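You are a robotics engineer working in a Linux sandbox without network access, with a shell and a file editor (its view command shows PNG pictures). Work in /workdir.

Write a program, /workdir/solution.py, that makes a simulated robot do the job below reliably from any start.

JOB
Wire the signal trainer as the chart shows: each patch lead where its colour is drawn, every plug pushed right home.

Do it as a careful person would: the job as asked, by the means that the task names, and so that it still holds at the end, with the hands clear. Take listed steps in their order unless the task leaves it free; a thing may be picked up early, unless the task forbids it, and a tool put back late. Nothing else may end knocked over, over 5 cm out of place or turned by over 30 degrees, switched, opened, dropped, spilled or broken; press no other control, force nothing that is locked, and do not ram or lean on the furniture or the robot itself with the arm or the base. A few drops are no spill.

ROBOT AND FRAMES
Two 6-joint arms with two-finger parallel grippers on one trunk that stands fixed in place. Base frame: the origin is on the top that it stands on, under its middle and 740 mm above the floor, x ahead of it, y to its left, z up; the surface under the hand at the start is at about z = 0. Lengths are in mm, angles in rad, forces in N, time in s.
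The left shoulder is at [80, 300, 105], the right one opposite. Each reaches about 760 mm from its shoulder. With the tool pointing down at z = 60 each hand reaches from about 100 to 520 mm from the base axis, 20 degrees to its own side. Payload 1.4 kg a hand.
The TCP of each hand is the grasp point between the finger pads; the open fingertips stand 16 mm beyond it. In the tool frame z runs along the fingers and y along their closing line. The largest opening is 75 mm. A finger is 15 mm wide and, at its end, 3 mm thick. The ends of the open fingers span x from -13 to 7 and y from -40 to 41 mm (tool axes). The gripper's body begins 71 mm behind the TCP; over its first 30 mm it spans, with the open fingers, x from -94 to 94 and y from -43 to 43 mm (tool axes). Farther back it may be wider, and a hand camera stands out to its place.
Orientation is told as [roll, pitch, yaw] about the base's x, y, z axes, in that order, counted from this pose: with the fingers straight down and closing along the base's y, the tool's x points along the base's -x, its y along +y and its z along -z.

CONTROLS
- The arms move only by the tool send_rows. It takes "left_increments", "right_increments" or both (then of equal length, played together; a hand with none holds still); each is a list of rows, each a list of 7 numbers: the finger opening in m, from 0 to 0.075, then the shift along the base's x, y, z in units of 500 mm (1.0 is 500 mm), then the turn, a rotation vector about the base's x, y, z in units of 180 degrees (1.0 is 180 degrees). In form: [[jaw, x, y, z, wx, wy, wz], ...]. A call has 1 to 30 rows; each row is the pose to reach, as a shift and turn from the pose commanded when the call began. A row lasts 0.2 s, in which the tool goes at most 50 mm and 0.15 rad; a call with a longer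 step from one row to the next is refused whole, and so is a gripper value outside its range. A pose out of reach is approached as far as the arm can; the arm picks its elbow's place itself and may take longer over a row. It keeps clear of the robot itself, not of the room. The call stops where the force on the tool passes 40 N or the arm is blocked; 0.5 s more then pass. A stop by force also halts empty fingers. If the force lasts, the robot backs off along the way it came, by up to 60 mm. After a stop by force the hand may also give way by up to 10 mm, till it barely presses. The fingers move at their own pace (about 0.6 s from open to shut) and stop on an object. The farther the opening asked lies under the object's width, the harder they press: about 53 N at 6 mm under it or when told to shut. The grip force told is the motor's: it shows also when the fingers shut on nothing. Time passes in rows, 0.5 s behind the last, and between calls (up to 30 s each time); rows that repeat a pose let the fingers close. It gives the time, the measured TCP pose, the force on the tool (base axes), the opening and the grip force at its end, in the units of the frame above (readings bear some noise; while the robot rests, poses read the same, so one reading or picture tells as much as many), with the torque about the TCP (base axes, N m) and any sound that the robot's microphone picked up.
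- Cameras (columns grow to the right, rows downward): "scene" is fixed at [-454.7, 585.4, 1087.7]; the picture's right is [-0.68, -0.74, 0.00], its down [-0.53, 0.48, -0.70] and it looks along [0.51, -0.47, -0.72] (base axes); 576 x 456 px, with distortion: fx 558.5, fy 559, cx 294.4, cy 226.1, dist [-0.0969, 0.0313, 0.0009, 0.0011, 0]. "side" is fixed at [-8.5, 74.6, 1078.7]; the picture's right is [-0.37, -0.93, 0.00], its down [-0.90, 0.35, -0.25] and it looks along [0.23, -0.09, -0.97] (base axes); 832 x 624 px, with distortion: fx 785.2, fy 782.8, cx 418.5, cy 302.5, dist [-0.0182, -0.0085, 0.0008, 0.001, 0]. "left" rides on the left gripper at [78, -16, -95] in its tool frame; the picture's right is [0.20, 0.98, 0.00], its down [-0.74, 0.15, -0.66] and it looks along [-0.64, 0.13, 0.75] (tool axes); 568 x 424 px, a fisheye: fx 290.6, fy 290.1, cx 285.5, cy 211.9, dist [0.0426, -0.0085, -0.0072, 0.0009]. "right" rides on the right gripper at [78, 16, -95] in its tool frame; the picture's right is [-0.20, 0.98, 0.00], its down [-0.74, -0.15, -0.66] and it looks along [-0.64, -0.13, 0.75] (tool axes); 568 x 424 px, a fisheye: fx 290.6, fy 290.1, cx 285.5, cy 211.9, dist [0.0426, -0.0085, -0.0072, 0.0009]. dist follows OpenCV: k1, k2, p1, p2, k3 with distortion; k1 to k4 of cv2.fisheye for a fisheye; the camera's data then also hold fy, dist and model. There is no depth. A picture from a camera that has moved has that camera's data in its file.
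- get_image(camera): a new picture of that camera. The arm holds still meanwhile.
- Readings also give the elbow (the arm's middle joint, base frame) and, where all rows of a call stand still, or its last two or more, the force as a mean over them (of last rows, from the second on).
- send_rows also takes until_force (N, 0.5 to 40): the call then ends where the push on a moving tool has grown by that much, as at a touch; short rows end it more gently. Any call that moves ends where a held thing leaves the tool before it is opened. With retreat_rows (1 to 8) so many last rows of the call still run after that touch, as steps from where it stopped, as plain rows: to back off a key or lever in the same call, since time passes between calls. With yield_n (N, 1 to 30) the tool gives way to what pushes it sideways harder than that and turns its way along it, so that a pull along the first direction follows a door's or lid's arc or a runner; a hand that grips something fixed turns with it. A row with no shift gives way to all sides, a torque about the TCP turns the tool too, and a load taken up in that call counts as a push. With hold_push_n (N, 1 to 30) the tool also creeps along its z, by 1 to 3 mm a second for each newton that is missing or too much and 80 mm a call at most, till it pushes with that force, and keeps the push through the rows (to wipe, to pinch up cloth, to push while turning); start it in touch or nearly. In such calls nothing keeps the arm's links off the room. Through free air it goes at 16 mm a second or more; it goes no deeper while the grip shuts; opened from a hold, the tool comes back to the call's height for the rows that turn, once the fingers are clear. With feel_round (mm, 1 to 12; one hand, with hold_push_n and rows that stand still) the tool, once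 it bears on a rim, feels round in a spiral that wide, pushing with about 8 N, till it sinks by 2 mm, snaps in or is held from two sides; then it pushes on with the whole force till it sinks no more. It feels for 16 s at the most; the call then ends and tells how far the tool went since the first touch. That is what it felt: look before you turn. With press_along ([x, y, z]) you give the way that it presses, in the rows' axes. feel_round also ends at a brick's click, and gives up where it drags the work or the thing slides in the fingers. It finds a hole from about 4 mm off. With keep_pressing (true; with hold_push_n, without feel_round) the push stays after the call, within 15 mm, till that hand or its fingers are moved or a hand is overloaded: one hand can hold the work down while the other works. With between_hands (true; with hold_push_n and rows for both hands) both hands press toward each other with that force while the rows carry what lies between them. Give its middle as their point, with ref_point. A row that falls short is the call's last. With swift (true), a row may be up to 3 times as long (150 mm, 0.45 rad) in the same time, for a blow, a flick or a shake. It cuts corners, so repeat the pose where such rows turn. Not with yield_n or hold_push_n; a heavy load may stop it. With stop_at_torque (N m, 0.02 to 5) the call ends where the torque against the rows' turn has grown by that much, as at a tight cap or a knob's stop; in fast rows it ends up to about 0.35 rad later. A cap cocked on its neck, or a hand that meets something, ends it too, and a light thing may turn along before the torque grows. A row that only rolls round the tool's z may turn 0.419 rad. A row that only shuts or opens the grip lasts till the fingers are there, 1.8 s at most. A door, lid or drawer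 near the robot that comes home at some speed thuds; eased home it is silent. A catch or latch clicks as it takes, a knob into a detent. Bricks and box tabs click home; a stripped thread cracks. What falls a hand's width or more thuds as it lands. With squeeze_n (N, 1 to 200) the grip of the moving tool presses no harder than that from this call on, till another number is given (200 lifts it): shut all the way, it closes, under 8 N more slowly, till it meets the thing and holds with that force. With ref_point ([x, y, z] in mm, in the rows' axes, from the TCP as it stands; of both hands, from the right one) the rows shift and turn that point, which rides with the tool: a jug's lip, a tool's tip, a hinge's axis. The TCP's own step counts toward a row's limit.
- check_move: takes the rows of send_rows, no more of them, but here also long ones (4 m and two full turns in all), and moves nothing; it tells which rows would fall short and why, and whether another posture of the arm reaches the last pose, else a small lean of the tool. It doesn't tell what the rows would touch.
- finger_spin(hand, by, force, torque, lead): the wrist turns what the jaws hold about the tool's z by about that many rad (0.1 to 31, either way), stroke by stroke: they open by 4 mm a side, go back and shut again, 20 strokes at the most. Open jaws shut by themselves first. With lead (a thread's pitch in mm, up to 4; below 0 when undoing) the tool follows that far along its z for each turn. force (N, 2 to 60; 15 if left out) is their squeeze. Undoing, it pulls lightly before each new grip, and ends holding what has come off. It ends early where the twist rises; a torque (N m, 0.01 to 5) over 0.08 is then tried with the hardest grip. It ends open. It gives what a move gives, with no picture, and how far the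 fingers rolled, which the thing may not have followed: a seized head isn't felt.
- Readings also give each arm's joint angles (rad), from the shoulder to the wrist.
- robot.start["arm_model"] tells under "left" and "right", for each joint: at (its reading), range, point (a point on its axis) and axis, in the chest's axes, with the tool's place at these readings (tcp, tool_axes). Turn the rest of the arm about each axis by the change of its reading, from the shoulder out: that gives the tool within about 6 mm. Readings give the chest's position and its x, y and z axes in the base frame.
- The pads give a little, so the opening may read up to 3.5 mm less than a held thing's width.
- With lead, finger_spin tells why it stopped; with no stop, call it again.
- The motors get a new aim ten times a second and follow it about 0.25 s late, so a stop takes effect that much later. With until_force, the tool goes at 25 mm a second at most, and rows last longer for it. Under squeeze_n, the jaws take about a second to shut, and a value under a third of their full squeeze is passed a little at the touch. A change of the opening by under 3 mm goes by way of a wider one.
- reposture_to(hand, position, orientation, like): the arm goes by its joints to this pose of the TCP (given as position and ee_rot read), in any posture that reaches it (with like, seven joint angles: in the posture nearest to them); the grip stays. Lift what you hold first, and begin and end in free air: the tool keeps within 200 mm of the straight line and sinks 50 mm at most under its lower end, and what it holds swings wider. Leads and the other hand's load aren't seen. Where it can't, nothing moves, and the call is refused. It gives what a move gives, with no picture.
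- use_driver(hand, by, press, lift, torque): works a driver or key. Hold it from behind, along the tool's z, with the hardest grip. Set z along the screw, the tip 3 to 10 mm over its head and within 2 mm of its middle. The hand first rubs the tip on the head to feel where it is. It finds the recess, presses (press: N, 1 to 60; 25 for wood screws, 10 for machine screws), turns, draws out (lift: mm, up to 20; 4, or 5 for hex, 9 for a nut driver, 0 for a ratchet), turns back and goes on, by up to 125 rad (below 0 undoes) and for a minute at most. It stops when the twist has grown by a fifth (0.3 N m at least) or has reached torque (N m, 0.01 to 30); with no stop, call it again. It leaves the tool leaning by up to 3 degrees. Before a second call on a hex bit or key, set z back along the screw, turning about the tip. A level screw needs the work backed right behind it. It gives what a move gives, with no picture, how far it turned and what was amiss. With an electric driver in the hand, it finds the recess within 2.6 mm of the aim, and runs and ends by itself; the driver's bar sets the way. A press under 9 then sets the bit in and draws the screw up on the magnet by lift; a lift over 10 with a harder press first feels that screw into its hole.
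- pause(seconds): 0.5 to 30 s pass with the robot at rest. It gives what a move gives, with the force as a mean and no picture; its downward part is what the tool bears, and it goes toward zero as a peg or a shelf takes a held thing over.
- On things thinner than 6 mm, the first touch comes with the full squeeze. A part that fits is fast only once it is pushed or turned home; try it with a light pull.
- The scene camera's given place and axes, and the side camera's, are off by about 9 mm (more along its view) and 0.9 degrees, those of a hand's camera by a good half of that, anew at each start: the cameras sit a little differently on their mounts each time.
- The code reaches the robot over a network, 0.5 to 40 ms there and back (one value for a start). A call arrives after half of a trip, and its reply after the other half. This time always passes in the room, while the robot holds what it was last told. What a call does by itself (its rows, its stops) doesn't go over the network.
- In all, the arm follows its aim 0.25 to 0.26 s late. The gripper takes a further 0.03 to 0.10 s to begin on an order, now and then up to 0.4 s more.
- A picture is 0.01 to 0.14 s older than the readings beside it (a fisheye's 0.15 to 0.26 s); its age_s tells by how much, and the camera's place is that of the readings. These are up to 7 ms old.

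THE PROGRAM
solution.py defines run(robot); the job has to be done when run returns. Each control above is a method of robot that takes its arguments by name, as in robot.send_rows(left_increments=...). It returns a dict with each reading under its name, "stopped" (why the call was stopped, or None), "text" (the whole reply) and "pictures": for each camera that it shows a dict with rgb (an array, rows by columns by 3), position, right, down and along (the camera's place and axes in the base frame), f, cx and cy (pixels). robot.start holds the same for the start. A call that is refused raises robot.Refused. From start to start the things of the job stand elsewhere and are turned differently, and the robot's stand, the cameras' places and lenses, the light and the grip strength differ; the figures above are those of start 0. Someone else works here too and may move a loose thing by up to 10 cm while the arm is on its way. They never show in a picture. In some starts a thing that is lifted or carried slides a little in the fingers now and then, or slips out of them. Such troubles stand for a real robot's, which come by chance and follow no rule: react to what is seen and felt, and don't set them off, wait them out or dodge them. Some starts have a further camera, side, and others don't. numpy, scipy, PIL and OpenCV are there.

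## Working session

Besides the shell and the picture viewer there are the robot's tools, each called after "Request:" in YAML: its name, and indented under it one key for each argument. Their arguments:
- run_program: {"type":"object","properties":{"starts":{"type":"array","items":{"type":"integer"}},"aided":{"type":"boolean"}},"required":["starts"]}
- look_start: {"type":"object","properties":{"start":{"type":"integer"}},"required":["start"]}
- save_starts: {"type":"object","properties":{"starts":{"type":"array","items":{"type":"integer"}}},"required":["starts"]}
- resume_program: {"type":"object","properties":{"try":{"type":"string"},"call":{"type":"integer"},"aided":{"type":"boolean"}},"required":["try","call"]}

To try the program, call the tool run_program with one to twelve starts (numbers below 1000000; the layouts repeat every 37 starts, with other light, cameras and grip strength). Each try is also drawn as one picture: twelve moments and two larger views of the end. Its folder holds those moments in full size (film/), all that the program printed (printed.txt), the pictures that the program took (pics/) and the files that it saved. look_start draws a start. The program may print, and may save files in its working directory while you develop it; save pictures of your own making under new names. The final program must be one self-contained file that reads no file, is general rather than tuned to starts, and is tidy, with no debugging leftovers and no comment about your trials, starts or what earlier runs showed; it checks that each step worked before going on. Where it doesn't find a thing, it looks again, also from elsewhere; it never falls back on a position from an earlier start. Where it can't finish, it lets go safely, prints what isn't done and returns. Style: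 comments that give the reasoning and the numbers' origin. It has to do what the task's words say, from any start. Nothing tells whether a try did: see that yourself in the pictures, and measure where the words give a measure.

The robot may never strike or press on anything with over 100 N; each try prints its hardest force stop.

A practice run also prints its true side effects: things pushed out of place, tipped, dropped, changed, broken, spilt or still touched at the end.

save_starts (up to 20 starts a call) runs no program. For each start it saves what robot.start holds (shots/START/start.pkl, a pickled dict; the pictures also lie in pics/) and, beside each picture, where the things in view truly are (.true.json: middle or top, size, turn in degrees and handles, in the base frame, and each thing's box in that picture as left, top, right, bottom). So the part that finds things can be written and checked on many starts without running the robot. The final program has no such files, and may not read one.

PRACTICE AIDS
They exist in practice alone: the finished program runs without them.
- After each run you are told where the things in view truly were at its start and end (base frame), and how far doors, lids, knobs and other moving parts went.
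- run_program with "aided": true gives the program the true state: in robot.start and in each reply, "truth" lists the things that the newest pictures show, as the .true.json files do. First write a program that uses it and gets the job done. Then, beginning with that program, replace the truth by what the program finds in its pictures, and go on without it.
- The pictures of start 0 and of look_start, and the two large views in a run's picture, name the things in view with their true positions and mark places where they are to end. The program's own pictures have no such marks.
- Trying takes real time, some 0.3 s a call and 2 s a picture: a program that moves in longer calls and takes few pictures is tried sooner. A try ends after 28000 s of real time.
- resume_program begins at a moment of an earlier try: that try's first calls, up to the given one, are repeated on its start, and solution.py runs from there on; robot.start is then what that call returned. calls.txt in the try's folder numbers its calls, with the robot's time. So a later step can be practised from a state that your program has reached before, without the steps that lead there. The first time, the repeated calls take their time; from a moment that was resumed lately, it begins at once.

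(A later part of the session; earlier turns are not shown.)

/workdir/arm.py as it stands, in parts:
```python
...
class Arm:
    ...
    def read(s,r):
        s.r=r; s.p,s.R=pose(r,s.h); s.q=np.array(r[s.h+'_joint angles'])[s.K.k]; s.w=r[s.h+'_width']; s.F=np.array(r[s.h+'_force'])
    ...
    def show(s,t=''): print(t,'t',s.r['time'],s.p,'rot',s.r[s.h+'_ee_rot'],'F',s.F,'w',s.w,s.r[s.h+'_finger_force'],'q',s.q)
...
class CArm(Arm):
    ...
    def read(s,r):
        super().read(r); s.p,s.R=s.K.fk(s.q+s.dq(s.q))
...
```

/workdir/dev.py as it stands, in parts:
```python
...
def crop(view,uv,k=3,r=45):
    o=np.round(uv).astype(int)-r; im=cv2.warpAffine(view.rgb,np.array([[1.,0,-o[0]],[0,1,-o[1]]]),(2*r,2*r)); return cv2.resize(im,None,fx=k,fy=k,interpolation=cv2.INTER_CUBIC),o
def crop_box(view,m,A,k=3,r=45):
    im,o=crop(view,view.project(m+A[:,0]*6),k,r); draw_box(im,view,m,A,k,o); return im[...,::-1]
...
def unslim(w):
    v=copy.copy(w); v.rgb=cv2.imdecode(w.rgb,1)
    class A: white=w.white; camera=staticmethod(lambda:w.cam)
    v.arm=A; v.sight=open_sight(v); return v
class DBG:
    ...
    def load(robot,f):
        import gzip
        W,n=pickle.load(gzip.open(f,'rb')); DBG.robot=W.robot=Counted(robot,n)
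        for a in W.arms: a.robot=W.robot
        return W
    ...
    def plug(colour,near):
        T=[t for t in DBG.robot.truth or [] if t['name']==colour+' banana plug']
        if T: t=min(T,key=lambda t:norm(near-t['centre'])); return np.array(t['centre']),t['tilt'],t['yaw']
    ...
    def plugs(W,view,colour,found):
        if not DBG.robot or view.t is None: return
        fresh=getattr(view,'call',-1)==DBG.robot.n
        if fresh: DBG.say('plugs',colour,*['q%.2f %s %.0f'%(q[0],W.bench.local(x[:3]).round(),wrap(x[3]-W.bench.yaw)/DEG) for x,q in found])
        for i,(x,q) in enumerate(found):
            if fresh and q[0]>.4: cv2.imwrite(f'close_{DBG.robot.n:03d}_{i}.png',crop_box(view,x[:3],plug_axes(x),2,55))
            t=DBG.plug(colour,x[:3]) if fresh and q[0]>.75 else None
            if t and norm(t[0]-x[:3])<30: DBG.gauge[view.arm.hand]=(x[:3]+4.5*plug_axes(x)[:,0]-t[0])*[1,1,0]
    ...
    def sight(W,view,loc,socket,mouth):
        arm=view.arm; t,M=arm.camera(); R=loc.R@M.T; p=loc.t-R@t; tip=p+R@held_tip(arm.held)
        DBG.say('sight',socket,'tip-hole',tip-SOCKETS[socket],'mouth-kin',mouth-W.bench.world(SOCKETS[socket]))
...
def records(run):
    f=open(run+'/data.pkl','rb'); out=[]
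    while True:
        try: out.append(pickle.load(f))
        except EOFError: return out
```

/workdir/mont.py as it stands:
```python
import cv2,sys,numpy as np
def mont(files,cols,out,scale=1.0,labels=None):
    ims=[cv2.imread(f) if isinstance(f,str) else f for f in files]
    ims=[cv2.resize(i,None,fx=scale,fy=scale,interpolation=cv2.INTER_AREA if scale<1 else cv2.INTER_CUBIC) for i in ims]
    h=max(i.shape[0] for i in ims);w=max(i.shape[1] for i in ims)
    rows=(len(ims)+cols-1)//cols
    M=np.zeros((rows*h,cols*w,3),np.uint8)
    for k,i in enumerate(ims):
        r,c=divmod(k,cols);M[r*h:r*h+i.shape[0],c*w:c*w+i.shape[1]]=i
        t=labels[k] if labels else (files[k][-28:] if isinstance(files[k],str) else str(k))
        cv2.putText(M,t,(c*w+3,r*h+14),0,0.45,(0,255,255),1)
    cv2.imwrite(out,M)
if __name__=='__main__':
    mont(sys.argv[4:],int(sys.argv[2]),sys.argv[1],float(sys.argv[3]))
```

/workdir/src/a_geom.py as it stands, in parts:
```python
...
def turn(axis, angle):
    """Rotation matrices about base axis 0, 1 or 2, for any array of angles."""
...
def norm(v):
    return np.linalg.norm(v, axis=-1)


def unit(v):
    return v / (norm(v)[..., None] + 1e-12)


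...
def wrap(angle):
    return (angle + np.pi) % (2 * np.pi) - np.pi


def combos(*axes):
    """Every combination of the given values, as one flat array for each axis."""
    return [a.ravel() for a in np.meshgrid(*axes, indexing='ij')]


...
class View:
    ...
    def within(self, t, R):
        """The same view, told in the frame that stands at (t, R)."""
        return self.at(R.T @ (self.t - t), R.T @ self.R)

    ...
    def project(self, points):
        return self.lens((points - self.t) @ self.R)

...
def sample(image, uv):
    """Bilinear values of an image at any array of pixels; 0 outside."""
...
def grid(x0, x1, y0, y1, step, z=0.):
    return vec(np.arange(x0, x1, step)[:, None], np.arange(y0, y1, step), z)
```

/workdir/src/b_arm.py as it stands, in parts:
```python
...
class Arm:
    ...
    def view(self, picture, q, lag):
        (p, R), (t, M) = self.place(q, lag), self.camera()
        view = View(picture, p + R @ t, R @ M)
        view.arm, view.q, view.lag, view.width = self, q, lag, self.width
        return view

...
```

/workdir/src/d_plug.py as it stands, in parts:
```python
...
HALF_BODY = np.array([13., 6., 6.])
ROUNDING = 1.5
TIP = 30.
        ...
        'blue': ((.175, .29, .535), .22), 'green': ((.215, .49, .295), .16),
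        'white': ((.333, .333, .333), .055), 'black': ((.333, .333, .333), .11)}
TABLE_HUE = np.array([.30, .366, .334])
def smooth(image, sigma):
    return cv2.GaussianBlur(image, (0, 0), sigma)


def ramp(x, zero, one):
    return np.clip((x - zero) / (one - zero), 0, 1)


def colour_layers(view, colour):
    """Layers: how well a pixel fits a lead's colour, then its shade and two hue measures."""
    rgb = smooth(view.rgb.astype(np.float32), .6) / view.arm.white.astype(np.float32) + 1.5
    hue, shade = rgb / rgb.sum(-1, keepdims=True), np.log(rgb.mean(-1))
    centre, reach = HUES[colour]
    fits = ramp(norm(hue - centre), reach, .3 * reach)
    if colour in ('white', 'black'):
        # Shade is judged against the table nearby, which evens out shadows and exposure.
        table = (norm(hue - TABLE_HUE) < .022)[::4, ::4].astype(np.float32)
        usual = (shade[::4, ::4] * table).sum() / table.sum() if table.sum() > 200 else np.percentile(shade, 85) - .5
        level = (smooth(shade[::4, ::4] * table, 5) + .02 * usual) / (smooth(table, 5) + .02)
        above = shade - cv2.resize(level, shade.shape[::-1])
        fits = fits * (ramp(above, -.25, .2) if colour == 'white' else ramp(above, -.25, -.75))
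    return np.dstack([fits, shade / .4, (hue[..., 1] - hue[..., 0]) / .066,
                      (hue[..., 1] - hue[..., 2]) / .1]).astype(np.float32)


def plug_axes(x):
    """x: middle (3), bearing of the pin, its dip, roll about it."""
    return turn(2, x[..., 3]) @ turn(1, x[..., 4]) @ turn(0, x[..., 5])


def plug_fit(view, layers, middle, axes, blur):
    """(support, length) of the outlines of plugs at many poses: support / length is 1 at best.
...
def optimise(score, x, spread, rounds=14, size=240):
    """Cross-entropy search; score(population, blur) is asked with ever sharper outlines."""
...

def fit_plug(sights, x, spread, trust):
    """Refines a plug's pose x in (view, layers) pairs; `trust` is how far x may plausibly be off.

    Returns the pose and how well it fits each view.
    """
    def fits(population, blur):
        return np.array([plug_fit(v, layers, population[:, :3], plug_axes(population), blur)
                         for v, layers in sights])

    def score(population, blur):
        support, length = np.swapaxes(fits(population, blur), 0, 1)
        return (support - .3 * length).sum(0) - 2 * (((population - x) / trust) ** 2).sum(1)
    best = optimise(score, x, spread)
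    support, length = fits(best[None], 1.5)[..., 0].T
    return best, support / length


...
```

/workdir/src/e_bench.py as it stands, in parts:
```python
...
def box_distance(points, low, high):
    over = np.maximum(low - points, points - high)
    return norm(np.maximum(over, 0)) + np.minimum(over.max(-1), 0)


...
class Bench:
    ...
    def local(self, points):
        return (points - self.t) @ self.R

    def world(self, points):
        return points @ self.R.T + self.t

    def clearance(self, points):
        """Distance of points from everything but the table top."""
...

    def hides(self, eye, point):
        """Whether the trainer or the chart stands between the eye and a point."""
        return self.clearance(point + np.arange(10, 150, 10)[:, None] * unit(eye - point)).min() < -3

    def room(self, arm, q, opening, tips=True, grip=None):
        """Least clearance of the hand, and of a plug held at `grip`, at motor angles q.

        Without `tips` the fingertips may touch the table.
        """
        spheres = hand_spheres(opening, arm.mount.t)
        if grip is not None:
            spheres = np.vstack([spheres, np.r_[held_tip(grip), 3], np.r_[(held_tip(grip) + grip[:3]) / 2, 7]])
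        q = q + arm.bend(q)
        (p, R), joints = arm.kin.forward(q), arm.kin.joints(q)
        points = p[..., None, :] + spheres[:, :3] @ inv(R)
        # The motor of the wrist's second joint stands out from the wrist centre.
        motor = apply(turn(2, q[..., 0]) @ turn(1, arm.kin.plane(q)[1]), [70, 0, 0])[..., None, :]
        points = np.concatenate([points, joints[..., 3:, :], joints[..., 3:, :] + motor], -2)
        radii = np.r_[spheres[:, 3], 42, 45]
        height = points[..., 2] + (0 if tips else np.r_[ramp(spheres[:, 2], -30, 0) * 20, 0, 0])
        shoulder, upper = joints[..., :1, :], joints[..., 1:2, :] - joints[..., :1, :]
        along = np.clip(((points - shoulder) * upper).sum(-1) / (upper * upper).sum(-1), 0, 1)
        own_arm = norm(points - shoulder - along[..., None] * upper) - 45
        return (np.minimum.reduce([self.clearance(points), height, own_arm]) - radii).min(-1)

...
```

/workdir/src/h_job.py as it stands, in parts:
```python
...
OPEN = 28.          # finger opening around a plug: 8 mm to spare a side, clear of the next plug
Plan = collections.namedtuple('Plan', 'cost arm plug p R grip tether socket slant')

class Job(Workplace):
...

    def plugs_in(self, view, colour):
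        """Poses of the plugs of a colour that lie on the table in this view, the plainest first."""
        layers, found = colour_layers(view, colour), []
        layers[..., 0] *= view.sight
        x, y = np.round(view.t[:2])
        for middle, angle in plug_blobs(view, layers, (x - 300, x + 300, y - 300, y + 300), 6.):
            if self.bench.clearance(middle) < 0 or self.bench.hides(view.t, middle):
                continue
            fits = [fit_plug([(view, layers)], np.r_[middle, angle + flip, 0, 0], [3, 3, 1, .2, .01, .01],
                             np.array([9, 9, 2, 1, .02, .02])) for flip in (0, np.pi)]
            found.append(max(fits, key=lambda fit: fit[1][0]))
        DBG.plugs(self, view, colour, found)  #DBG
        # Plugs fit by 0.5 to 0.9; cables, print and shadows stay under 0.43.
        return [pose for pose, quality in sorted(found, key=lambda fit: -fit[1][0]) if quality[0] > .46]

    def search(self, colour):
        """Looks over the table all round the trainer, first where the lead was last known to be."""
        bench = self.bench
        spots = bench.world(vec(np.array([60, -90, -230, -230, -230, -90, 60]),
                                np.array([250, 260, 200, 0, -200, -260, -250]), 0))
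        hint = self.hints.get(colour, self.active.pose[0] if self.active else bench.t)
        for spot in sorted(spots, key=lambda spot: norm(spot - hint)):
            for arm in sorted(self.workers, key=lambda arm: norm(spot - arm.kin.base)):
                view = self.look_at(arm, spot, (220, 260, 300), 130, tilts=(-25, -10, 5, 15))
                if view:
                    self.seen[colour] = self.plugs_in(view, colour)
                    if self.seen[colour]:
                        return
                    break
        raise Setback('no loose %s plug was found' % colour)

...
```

View /workdir/v/a.png

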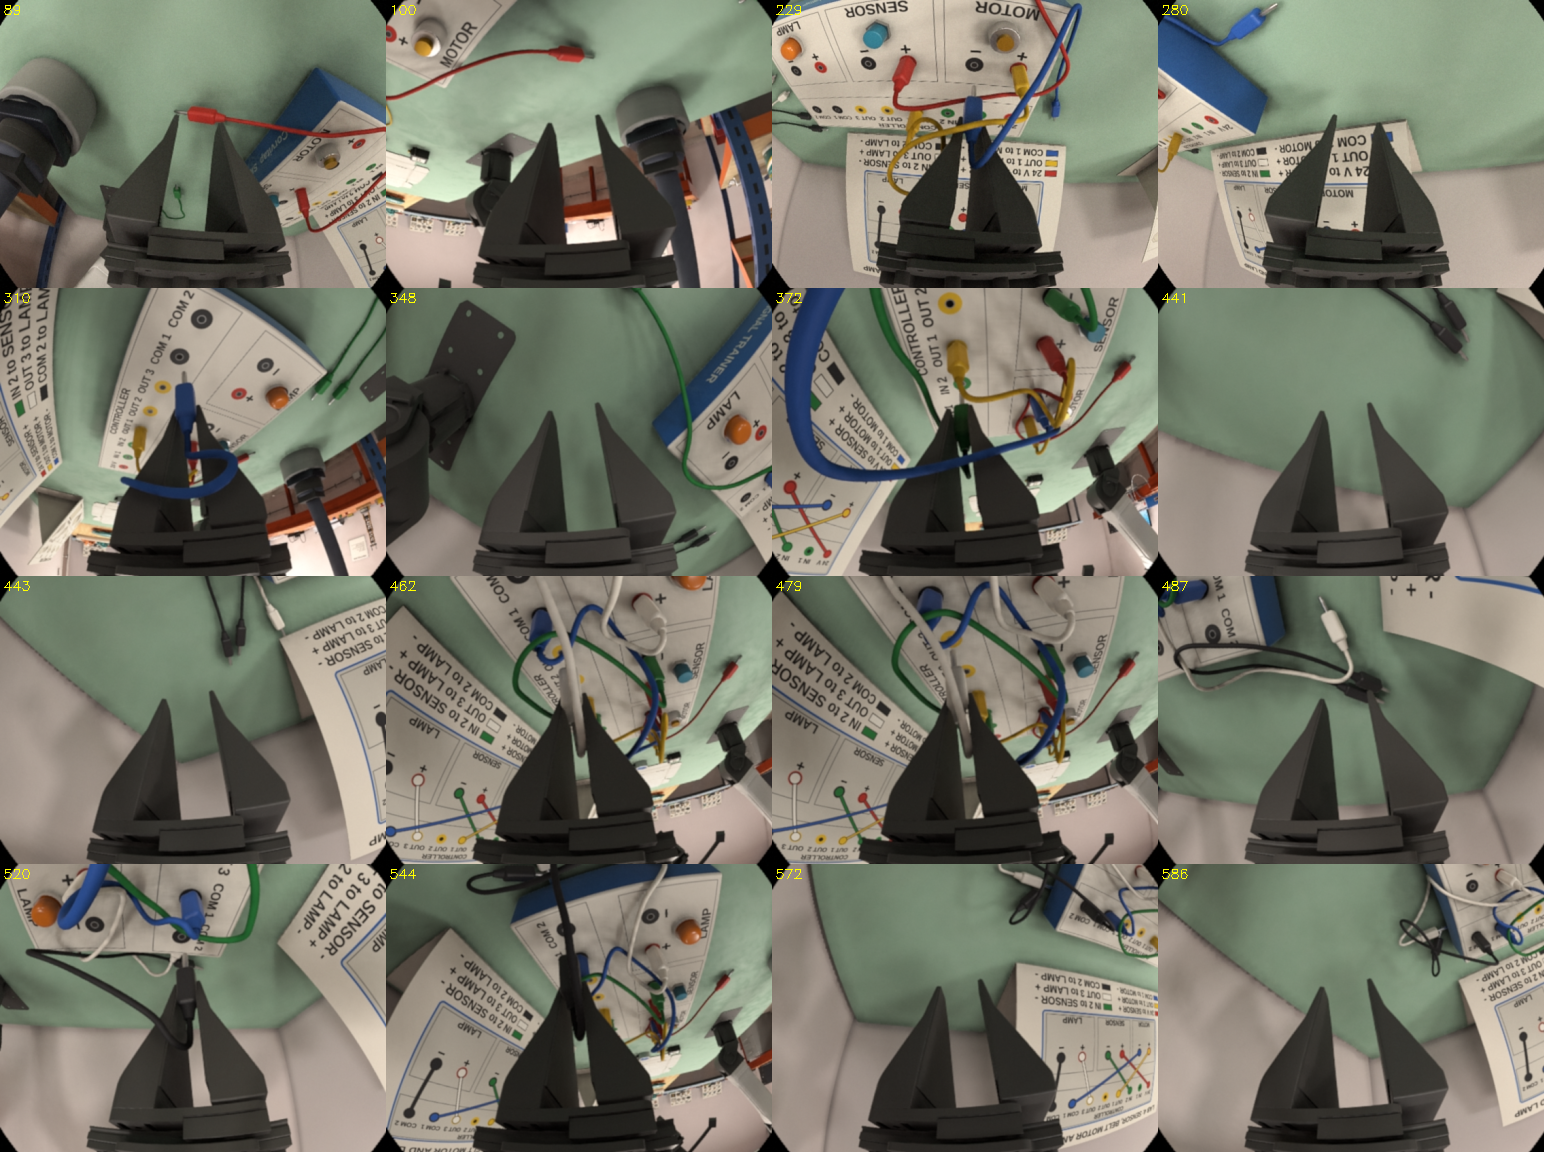

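```bash
cd /workdir && grep -E "heard" runs/032_start0/log.txt | tr -s ' ' | tr '\n' ' '; cat > tr.py <<'E'
from dev import *
import sys
last=None
for r in records('runs/'+sys.argv[1]):
    if r[1]=='view' and r[2].truth:
        T=[(t['centre'],t['tilt']) for t in r[2].truth if t['name']==sys.argv[2]+' banana plug']
        if T and T!=last: print(r[0],*['%s t%d'%(np.array(c).astype(int),t) for c,t in T],end=' | '); last=T
E
python3 tr.py 032_start0 blue; echo; python3 tr.py 032_start0 red; echo;  python3 tr.py 032_start0 white
```

```text
[163] heard snap [209] heard snap [274] heard snap [314] heard snap [342] heard snap [396] heard snap [435] heard snap [566] heard snap 89 [407 214   6] t90 [445 202   6] t90 | 226 [352 121  64] t1 [454 181   8] t74 | 229 [296  32 101] t1 [389 157   7] t87 | 255 [392 206   6] t90 [404 163   6] t90 | 267 [385 192   8] t90 [352 116  66] t5 | 270 [324 156   6] t90 [292  35  96] t1 | 276 [324 155   6] t90 [294  32  61] t3 | 280 [324 155   6] t90 [295  33  61] t2 | 301 [219  63  36] t24 [295  33  62] t1 | 306 [215  83  59] t5 [295  33  62] t1 | 310 [ 358 -129   93] t4 [295  32  63] t1 | 316 [ 364 -130   60] t2 [295  32  63] t1 | 320 [ 364 -130   60] t1 [295  32  63] t0 | 333 [ 364 -130   60] t1 [295  33  63] t0 | 344 [ 363 -130   60] t0 [295  33  63] t0 | 368 [ 363 -130   60] t0 [295  33  63] t1 | 372 [ 363 -130   60] t2 [295  33  63] t1 | 383 [ 363 -130   60] t1 [295  33  63] t1 | 398 [ 363 -130   60] t1 [295  33  63] t0 | 402 [ 363 -130   60] t1 [295  32  63] t0 | 426 [ 363 -130   60] t0 [295  33  63] t0 | 459 [ 364 -130   60] t1 [295  33  63] t1 | 470 [ 363 -130   60] t1 [295  33  63] t1 | 485 [ 363 -130   60] t0 [295  33  63] t1 | 541 [ 363 -130   60] t1 [295  33  63] t1 | 551 [ 363 -130   60] t1 [295  33  63] t0 | 560 [ 363 -130   60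] t0 [295  33  63] t0 | 
89 [153  21  10] t71 [296 -24  60] t0 | 158 [152  21  10] t71 [296 -24  60] t0 | 165 [153  20  10] t70 [296 -24  60] t0 | 169 [153  20   9] t73 [296 -24  60] t0 | 229 [152  20  10] t70 [296 -24  60] t0 | 255 [151  20  10] t70 [296 -24  60] t0 | 301 [153  26   8] t77 [296 -24  60] t0 | 306 [149  35   8] t74 [296 -24  60] t0 | 310 [149  34   9] t74 [296 -24  60] t0 | 320 [149  34   9] t73 [296 -24  60] t0 | 
89 [ 339 -294    6] t90 [ 378 -286    6] t90 | 412 [ 385 -207   65] t5 [ 416 -216    6] t90 | 416 [ 293 -121   97] t1 [ 463 -189    6] t90 | 426 [ 298 -118   95] t3 [ 463 -189    6] t90 | 437 [ 297 -119   60] t3 [ 463 -189    6] t90 | 441 [ 297 -119   60] t1 [ 463 -189    6] t90 | 459 [ 296 -119   60] t1 [ 341 -207   53] t10 | 462 [ 296 -119   60] t0 [ 356 -104   92] t14 | 470 [ 296 -119   60] t0 [363 -95  95] t13 | 479 [ 296 -119   60] t0 [363 -88  84] t13 | 485 [ 296 -119   60] t0 [ 446 -182    8] t76 | 503 [ 296 -119   60] t0 [ 409 -206    6] t90 | 517 [ 296 -119   60] t0 [ 375 -212    7] t85 | 520 [ 296 -119   60] t0 [ 373 -212    8] t80 | 526 [ 296 -119   60] t0 [ 364 -213    7] t85 | 541 [ 296 -119   60] t1 [ 365 -213    6] t90 | 551 [ 296 -119   60] t0 [ 365 -213    6] t90 | 
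```

```bash
cd /workdir && cat > t16.py <<'E'
from dev import *
R=[r for r in records('runs/032_start0') if r[1]=='view' and r[0] in(229,270,276,301,306,333,344,368,372,398)]
ims=[]
for n,_,w,t,yaw,ch,se in R:
    v=unslim(w).within(t,turn(2,yaw)); im,o=crop(v,v.project(SOCKETS[9]+10*UP),3,50); ims.append(im[...,::-1].copy())
mont(ims,5,'v/a.png',1,labels=[str(r[0]) for r in R])
E
python3 t16.py
```

```text
(no output)
```

View /workdir/v/a.png

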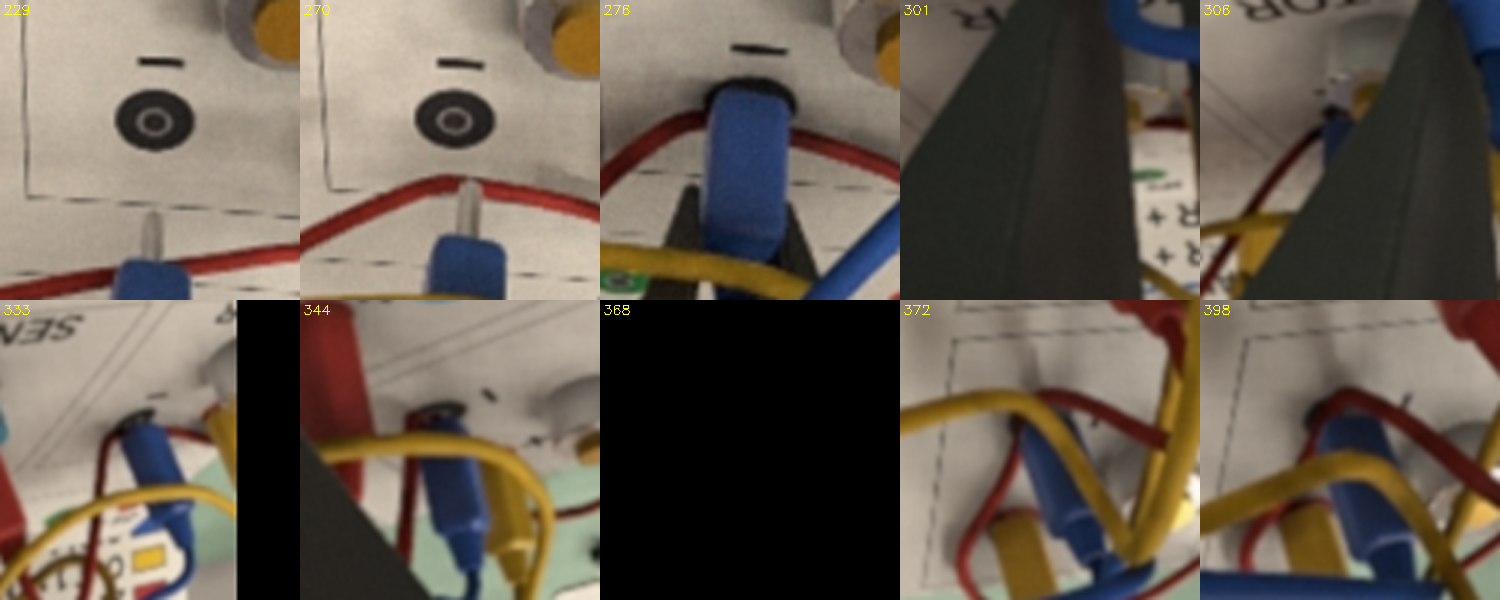

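```bash
cd /workdir && cat > t16.py <<'E'
from dev import *
import gzip
W,n=pickle.load(gzip.open('runs/031_start0/ck_87.pkl','rb'))
V={r[0]:r for r in records('runs/032_start0') if r[1]=='view'}
ims=[];L=[]
for n,c,xy in[(441,'black',(110,-200)),(503,'black',(110,-200)),(506,'black',(110,-200)),(526,'black',(31,-214)),(528,'black',(31,-214)),(572,'black',(28,-170)),(586,'black',(28,-170)),(485,'white',(85,-140)),(100,'red',(-208,64)),(356,'green',(-232,-66))]:
    v=unslim(V[n][2]); p=W.bench.world(vec(*xy,6)); uv=v.project(p)
    im,o=crop(v,uv,2,55); la=colour_layers(v,c); w=copy.copy(v); w.rgb=np.dstack([(la[...,0]*255).astype(np.uint8)]*3)
    ims.append(np.vstack([im[...,::-1],crop(w,uv,2,55)[0]])); L.append(str(n))
mont(ims,5,'v/a.png',1.2,labels=L)
E
python3 t16.py
```

```text
(no output)
```

View /workdir/v/a.png

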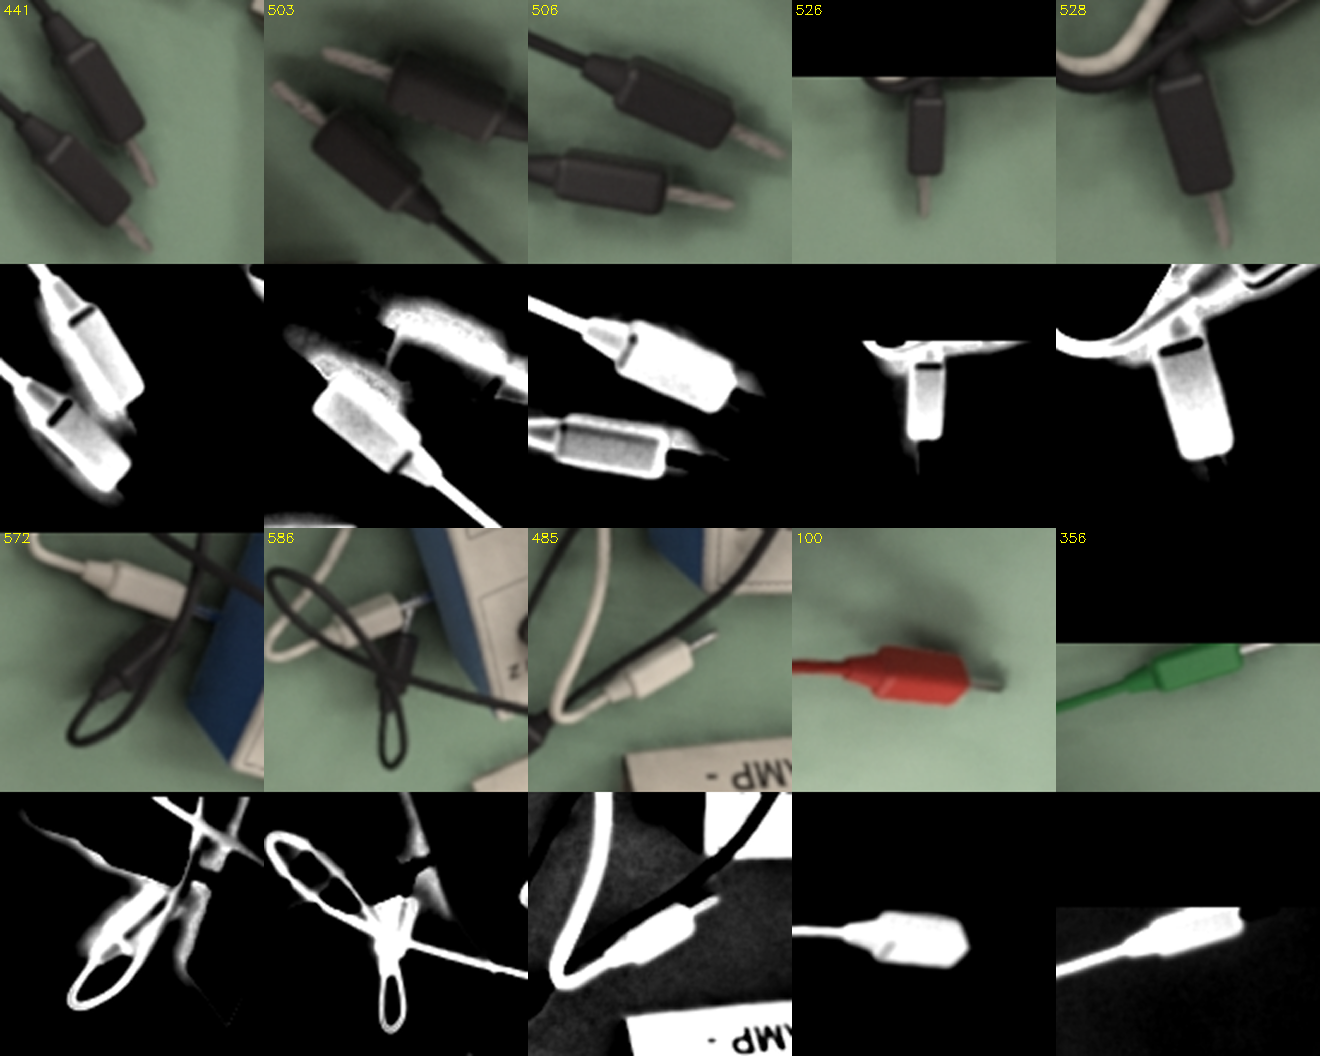

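```bash
cd /workdir && python3 - <<'E'
s=open('src/d_plug.py').read()
a=s.index("        fits = fits * (ramp(above, -.25, .2)"); b=s.index("    return np.dstack([fits")
s=s[:a]+'''        if colour == 'white':
            fits = fits * ramp(above, -.25, .2)
        else:                           # a deep shadow is as dark as the plug, but it is still green
            grey = ramp(hue[..., 1], TABLE_HUE[1], 1 / 3)
            fits = fits * ramp(above, 0, -.4) * ramp(grey - .55 * above, .6, 1.05)
'''+s[b:]
s=s.replace("'black': ((.333, .333, .333), .11)","'black': ((.333, .333, .333), .15)")
a=s.index("def fit_plug(")
s=s[:a]+'''def resting_height(x):
    """Height of a plug's middle over the surface on which its body or its pin rests."""
    down = plug_axes(x)[..., 2, :]
    return np.maximum(abs(down) @ (HALF_BODY - ROUNDING) + ROUNDING, 2 - (TIP - 1) * down[..., 0])


def fit_plug(sights, x, floor, freedom):
    """Refines a plug's pose x in (view, layers) pairs; returns it and its worst fit in them.

    With `freedom` near 0 the plug lies flat at the height `floor`; at 1 its cable may have
    tipped it up, rolled it or lifted it off.
    """
    def fits(population, blur):
        return np.array([plug_fit(v, layers, population[:, :3], plug_axes(population), blur)
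                         for v, layers in sights])

    def score(population, blur):
        support, length = np.swapaxes(fits(population, blur), 0, 1)
        lifted = population[:, 2] - floor - resting_height(population)
        return ((support - .3 * length).sum(0) - 4 * np.log1p((lifted / 2) ** 2) - 3 * np.minimum(lifted + 2, 0) ** 2
                - 2 * ((population[:, 4:] / freedom / [.3, .45]) ** 2).sum(1))
    best = optimise(score, x, [2.5, 2.5, 1 + 2 * freedom, .2, .2 * freedom, .3 * freedom], rounds=16)
    support, length = fits(best[None], 1.5)[..., 0].T
    return best, (support / length).min()


def plug_candidates(view, layers, spots):
    """Poses on a level grid of spots (1 mm apart) at which a flat plug fits best for some way round."""
    filled = sample(layers, view.project(spots))[..., 0] * (unit(view.t - spots)[..., 2] > .45)
    middles = spots[::3, ::3][smooth(filled, 3)[::3, ::3] > .65]
    return middles
'''
open('src/d_plug.py','w').write(s)
E
python3 - <<'E'
s=open('/workdir/src/d_plug.py').read()
a=s.index("def plug_candidates(")
s=s[:a]+'''def plug_candidates(view, layers, middles):
    """The few poses, at these middles and of any heading, that best fit a flat plug."""
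    i, angle = combos(np.arange(len(middles)), np.arange(24) * np.pi / 12)
    poses = np.c_[middles[i], angle, np.zeros((len(i), 2))]
    fits = np.concatenate([np.divide(*plug_fit(view, layers, part[:, :3], plug_axes(part), 2.5))
                           for part in np.array_split(poses, len(poses) // 4000 + 1)])
    chosen = []
    while len(chosen) < 8 and fits.max() > .25:
        chosen.append(poses[fits.argmax()])
        fits[(norm(poses[:, :3] - chosen[-1][:3]) < 14) & (np.cos(angle - chosen[-1][3]) > 0)] = 0
    return chosen
'''
open('/workdir/src/d_plug.py','w').write(s)

s=open('/workdir/src/e_bench.py').read()
a=s.index("    def hides("); b=s.index("    def room(")
s=s[:a]+'''    def shown(self, eye, points):
        """Whether points lie in the open, with nothing known between them and the eye."""
        way = points[:, None] + np.arange(0, 130, 8)[:, None] * unit(eye - points)[:, None]
        return (self.clearance(way).min(1) > 1) & (unit(eye - points)[:, 2] > .45)

'''+s[b:]
open('/workdir/src/e_bench.py','w').write(s)

s=open('/workdir/src/h_job.py').read()
a=s.index("    def plugs_in("); b=s.index("    def search(")
s=s[:a]+'''    def plugs_in(self, view, colour, earlier=None, floor=0.):
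        """The plugs of a colour that lie at the height `floor` in this view, the plainest first.

        A plug that is not plainly flat is only placed for sure with an earlier view from elsewhere.
        """
        sights = [(v, colour_layers(v, colour) * np.dstack([v.sight] + [v.sight * 0 + 1] * 3)) for v in (view, earlier) if v]
        x, y = np.round(view.t[:2])
        spots = grid(x - 330, x + 330, y - 330, y + 330, 1., floor + 6)
        filled = smooth(sample(sights[0][1], view.project(spots))[..., 0], 3)
        middles = spots[::3, ::3][(filled[::3, ::3] > .6) & (smooth(filled, 15)[::3, ::3] < .7)]
        middles = middles[self.bench.shown(view.t, middles)]
        middles = middles[(box_distance(self.bench.local(middles) * [1, 1, 0] + UP, *CASE) < 0) == (floor > 0)]
        found = []
        for start in plug_candidates(*sights[0], middles) if len(middles) else ():
            pose, quality = fit_plug(sights[:1], start, floor, .05)
            sure = quality > .76
            if not sure:
                pose, quality = max([(pose, quality), fit_plug(sights[:1], pose, floor, .7)], key=lambda fit: fit[1])
            if not sure and earlier and quality > .35:
                # It may hang higher up on the same line of sight.
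                ray = view.t - pose[:3]
                both = max((fit_plug(sights, pose + np.r_[lift * ray / ray[2], 0, 0, 0], floor, 1.) for lift in (0, 8, 20)),
                           key=lambda fit: fit[1])
                if both[1] > max(.4, .7 * quality):
                    (pose, quality), sure = both, True
            found.append(Sighting(quality, pose, sure))
        found.sort(key=lambda plug: -plug.quality - .1 * plug.sure)
        found = [plug for i, plug in enumerate(found) if all(norm(plug.pose[:3] - o.pose[:3]) > 11.5 for o in found[:i])]
        DBG.plugs(self, view, colour, found)  #DBG
        # Plugs fit by 0.5 to 0.9; cables, print and shadows stay under 0.45.
        return [plug for plug in found if plug.quality > (.42 if plug.sure else .48)]

'''+s[b:]
s=s.replace("Plan = collections","Sighting = collections.namedtuple('Sighting', 'quality pose sure')\nPlan = collections")
open('/workdir/src/h_job.py','w').write(s)
s=open('/workdir/dev.py').read()
s=s.replace("""*['q%.2f %s %.0f'%(q[0],W.bench.local(x[:3]).round(),wrap(x[3]-W.bench.yaw)/DEG) for x,q in found])""","""*[show(W,f) for f in found if f[0]>.35])""")
s=s.replace("for i,(x,q) in enumerate(found):\n","for i,(q,x,sure) in enumerate(found):\n            q=[q]\n")
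s+='''def show(W,f):
    q,x,sure=f; return 'q%.2f%s %s %.0f'%(q,'!'*bool(sure),W.bench.local(x[:3]).round().astype(int),wrap(x[3]-W.bench.yaw)/DEG)+(' d%.0f r%.0f'%tuple(x[4:]/DEG) if abs(x[4:]).max()>.08 else '')
def load_ck(f):
    import gzip
    W=pickle.load(gzip.open(f,'rb'))[0]
    for a in W.arms: a.tether=None
    return W
'''
open('/workdir/dev.py','w').write(s)
E
cat > t16.py <<'E'
from dev import *
W=load_ck('runs/031_start0/ck_87.pkl')
V={r[0]:r for r in records('runs/032_start0') if r[1]=='view'}
ims=[];L=[]
for n,e,c in[(89,0,'red'),(92,89,'red'),(95,92,'red'),(100,95,'red'),(104,100,'red'),(134,0,'yellow'),(169,0,'yellow'),(280,0,'blue'),(283,280,'blue'),(356,0,'green'),(358,356,'green'),(402,0,'white'),(443,441,'white'),(445,443,'white'),(487,485,'white'),(441,0,'black'),(503,0,'black'),(506,503,'black'),(528,526,'black'),(574,572,'black'),(580,578,'black'),(586,580,'black'),(592,586,'black')]:
    v=unslim(V[n][2]); W.bench.seated=V[n][6]; t=time.time(); F=W.plugs_in(v,c,unslim(V[e][2]) if e else None)
    print(n,c,*[show(W,f) for f in F],'%.1fs'%(time.time()-t))
    for f in F: ims.append(crop_box(v,f.pose[:3],plug_axes(f.pose),2,48).copy()); L.append(str(n))
mont(ims,8,'v/a.png',1,labels=L)
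E
python3 t16.py
```

```text
89 red q0.62 [-204   64   10] -162 d13 r25 0.2s
92 red q0.83 [-207   65    9] -157 d14 r8 0.9s
95 red q0.82! [-207   66   10] -157 d18 r11 0.9s
100 red q0.73! [-206   67   12] -157 d17 r-52 0.9s
104 red q0.73! [-206   67   12] -157 d17 r39 1.1s
134 yellow q0.85! [  0 226   6] -75 q0.82! [-38 216   6] -75 0.4s
169 yellow q0.84! [  5 207   6] 7 0.5s
280 blue q0.87! [-35 195   6] 91 0.4s
283 blue q0.79! [-37 196   6] 91 0.6s
356 green q0.67 [-231  -65    7] 164 d0 r-7 0.4s
358 green q0.65! [-236  -65   14] 161 d10 r1 1.0s
402 white q0.87! [  16 -246    7] 109 q0.84! [ -24 -254    7] 109 0.4s
443 white q0.71 [  96 -145    7] -173 1.6s
445 white q0.71! [  95 -146    8] -173 d3 r6 1.6s
487 white q0.86 [  84 -140   13] 111 d21 r-4 1.8s
441 black q0.85! [ 103 -217    6] -15 q0.86 [  95 -195    7] -28 d-1 r19 0.5s
503 black q0.85 [ 117 -194    8] -49 d2 r29 q0.68 [  97 -210    7] -25 d-0 r17 0.5s
506 black q0.80! [ 115 -195    6] -41 q0.82 [  95 -208    8] -25 d-4 r-18 1.4s
528 black q0.66! [  32 -213    4] -32 1.4s
574 black q0.57! [  23 -170   11] 157 d-11 r43 1.3s
580 black q0.61 [  28 -172    6] 152 1.8s
586 black q0.59! [  27 -171    8] 149 d2 r-21 q0.55! [  15 -173   12] -131 d-26 r20 1.6s
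592 black q0.55! [  28 -171    8] 149 d2 r-24 q0.54! [  17 -173   12] -134 d-28 r16 q0.53! [  60 -137   19] 18 d36 r3 1.8s
```

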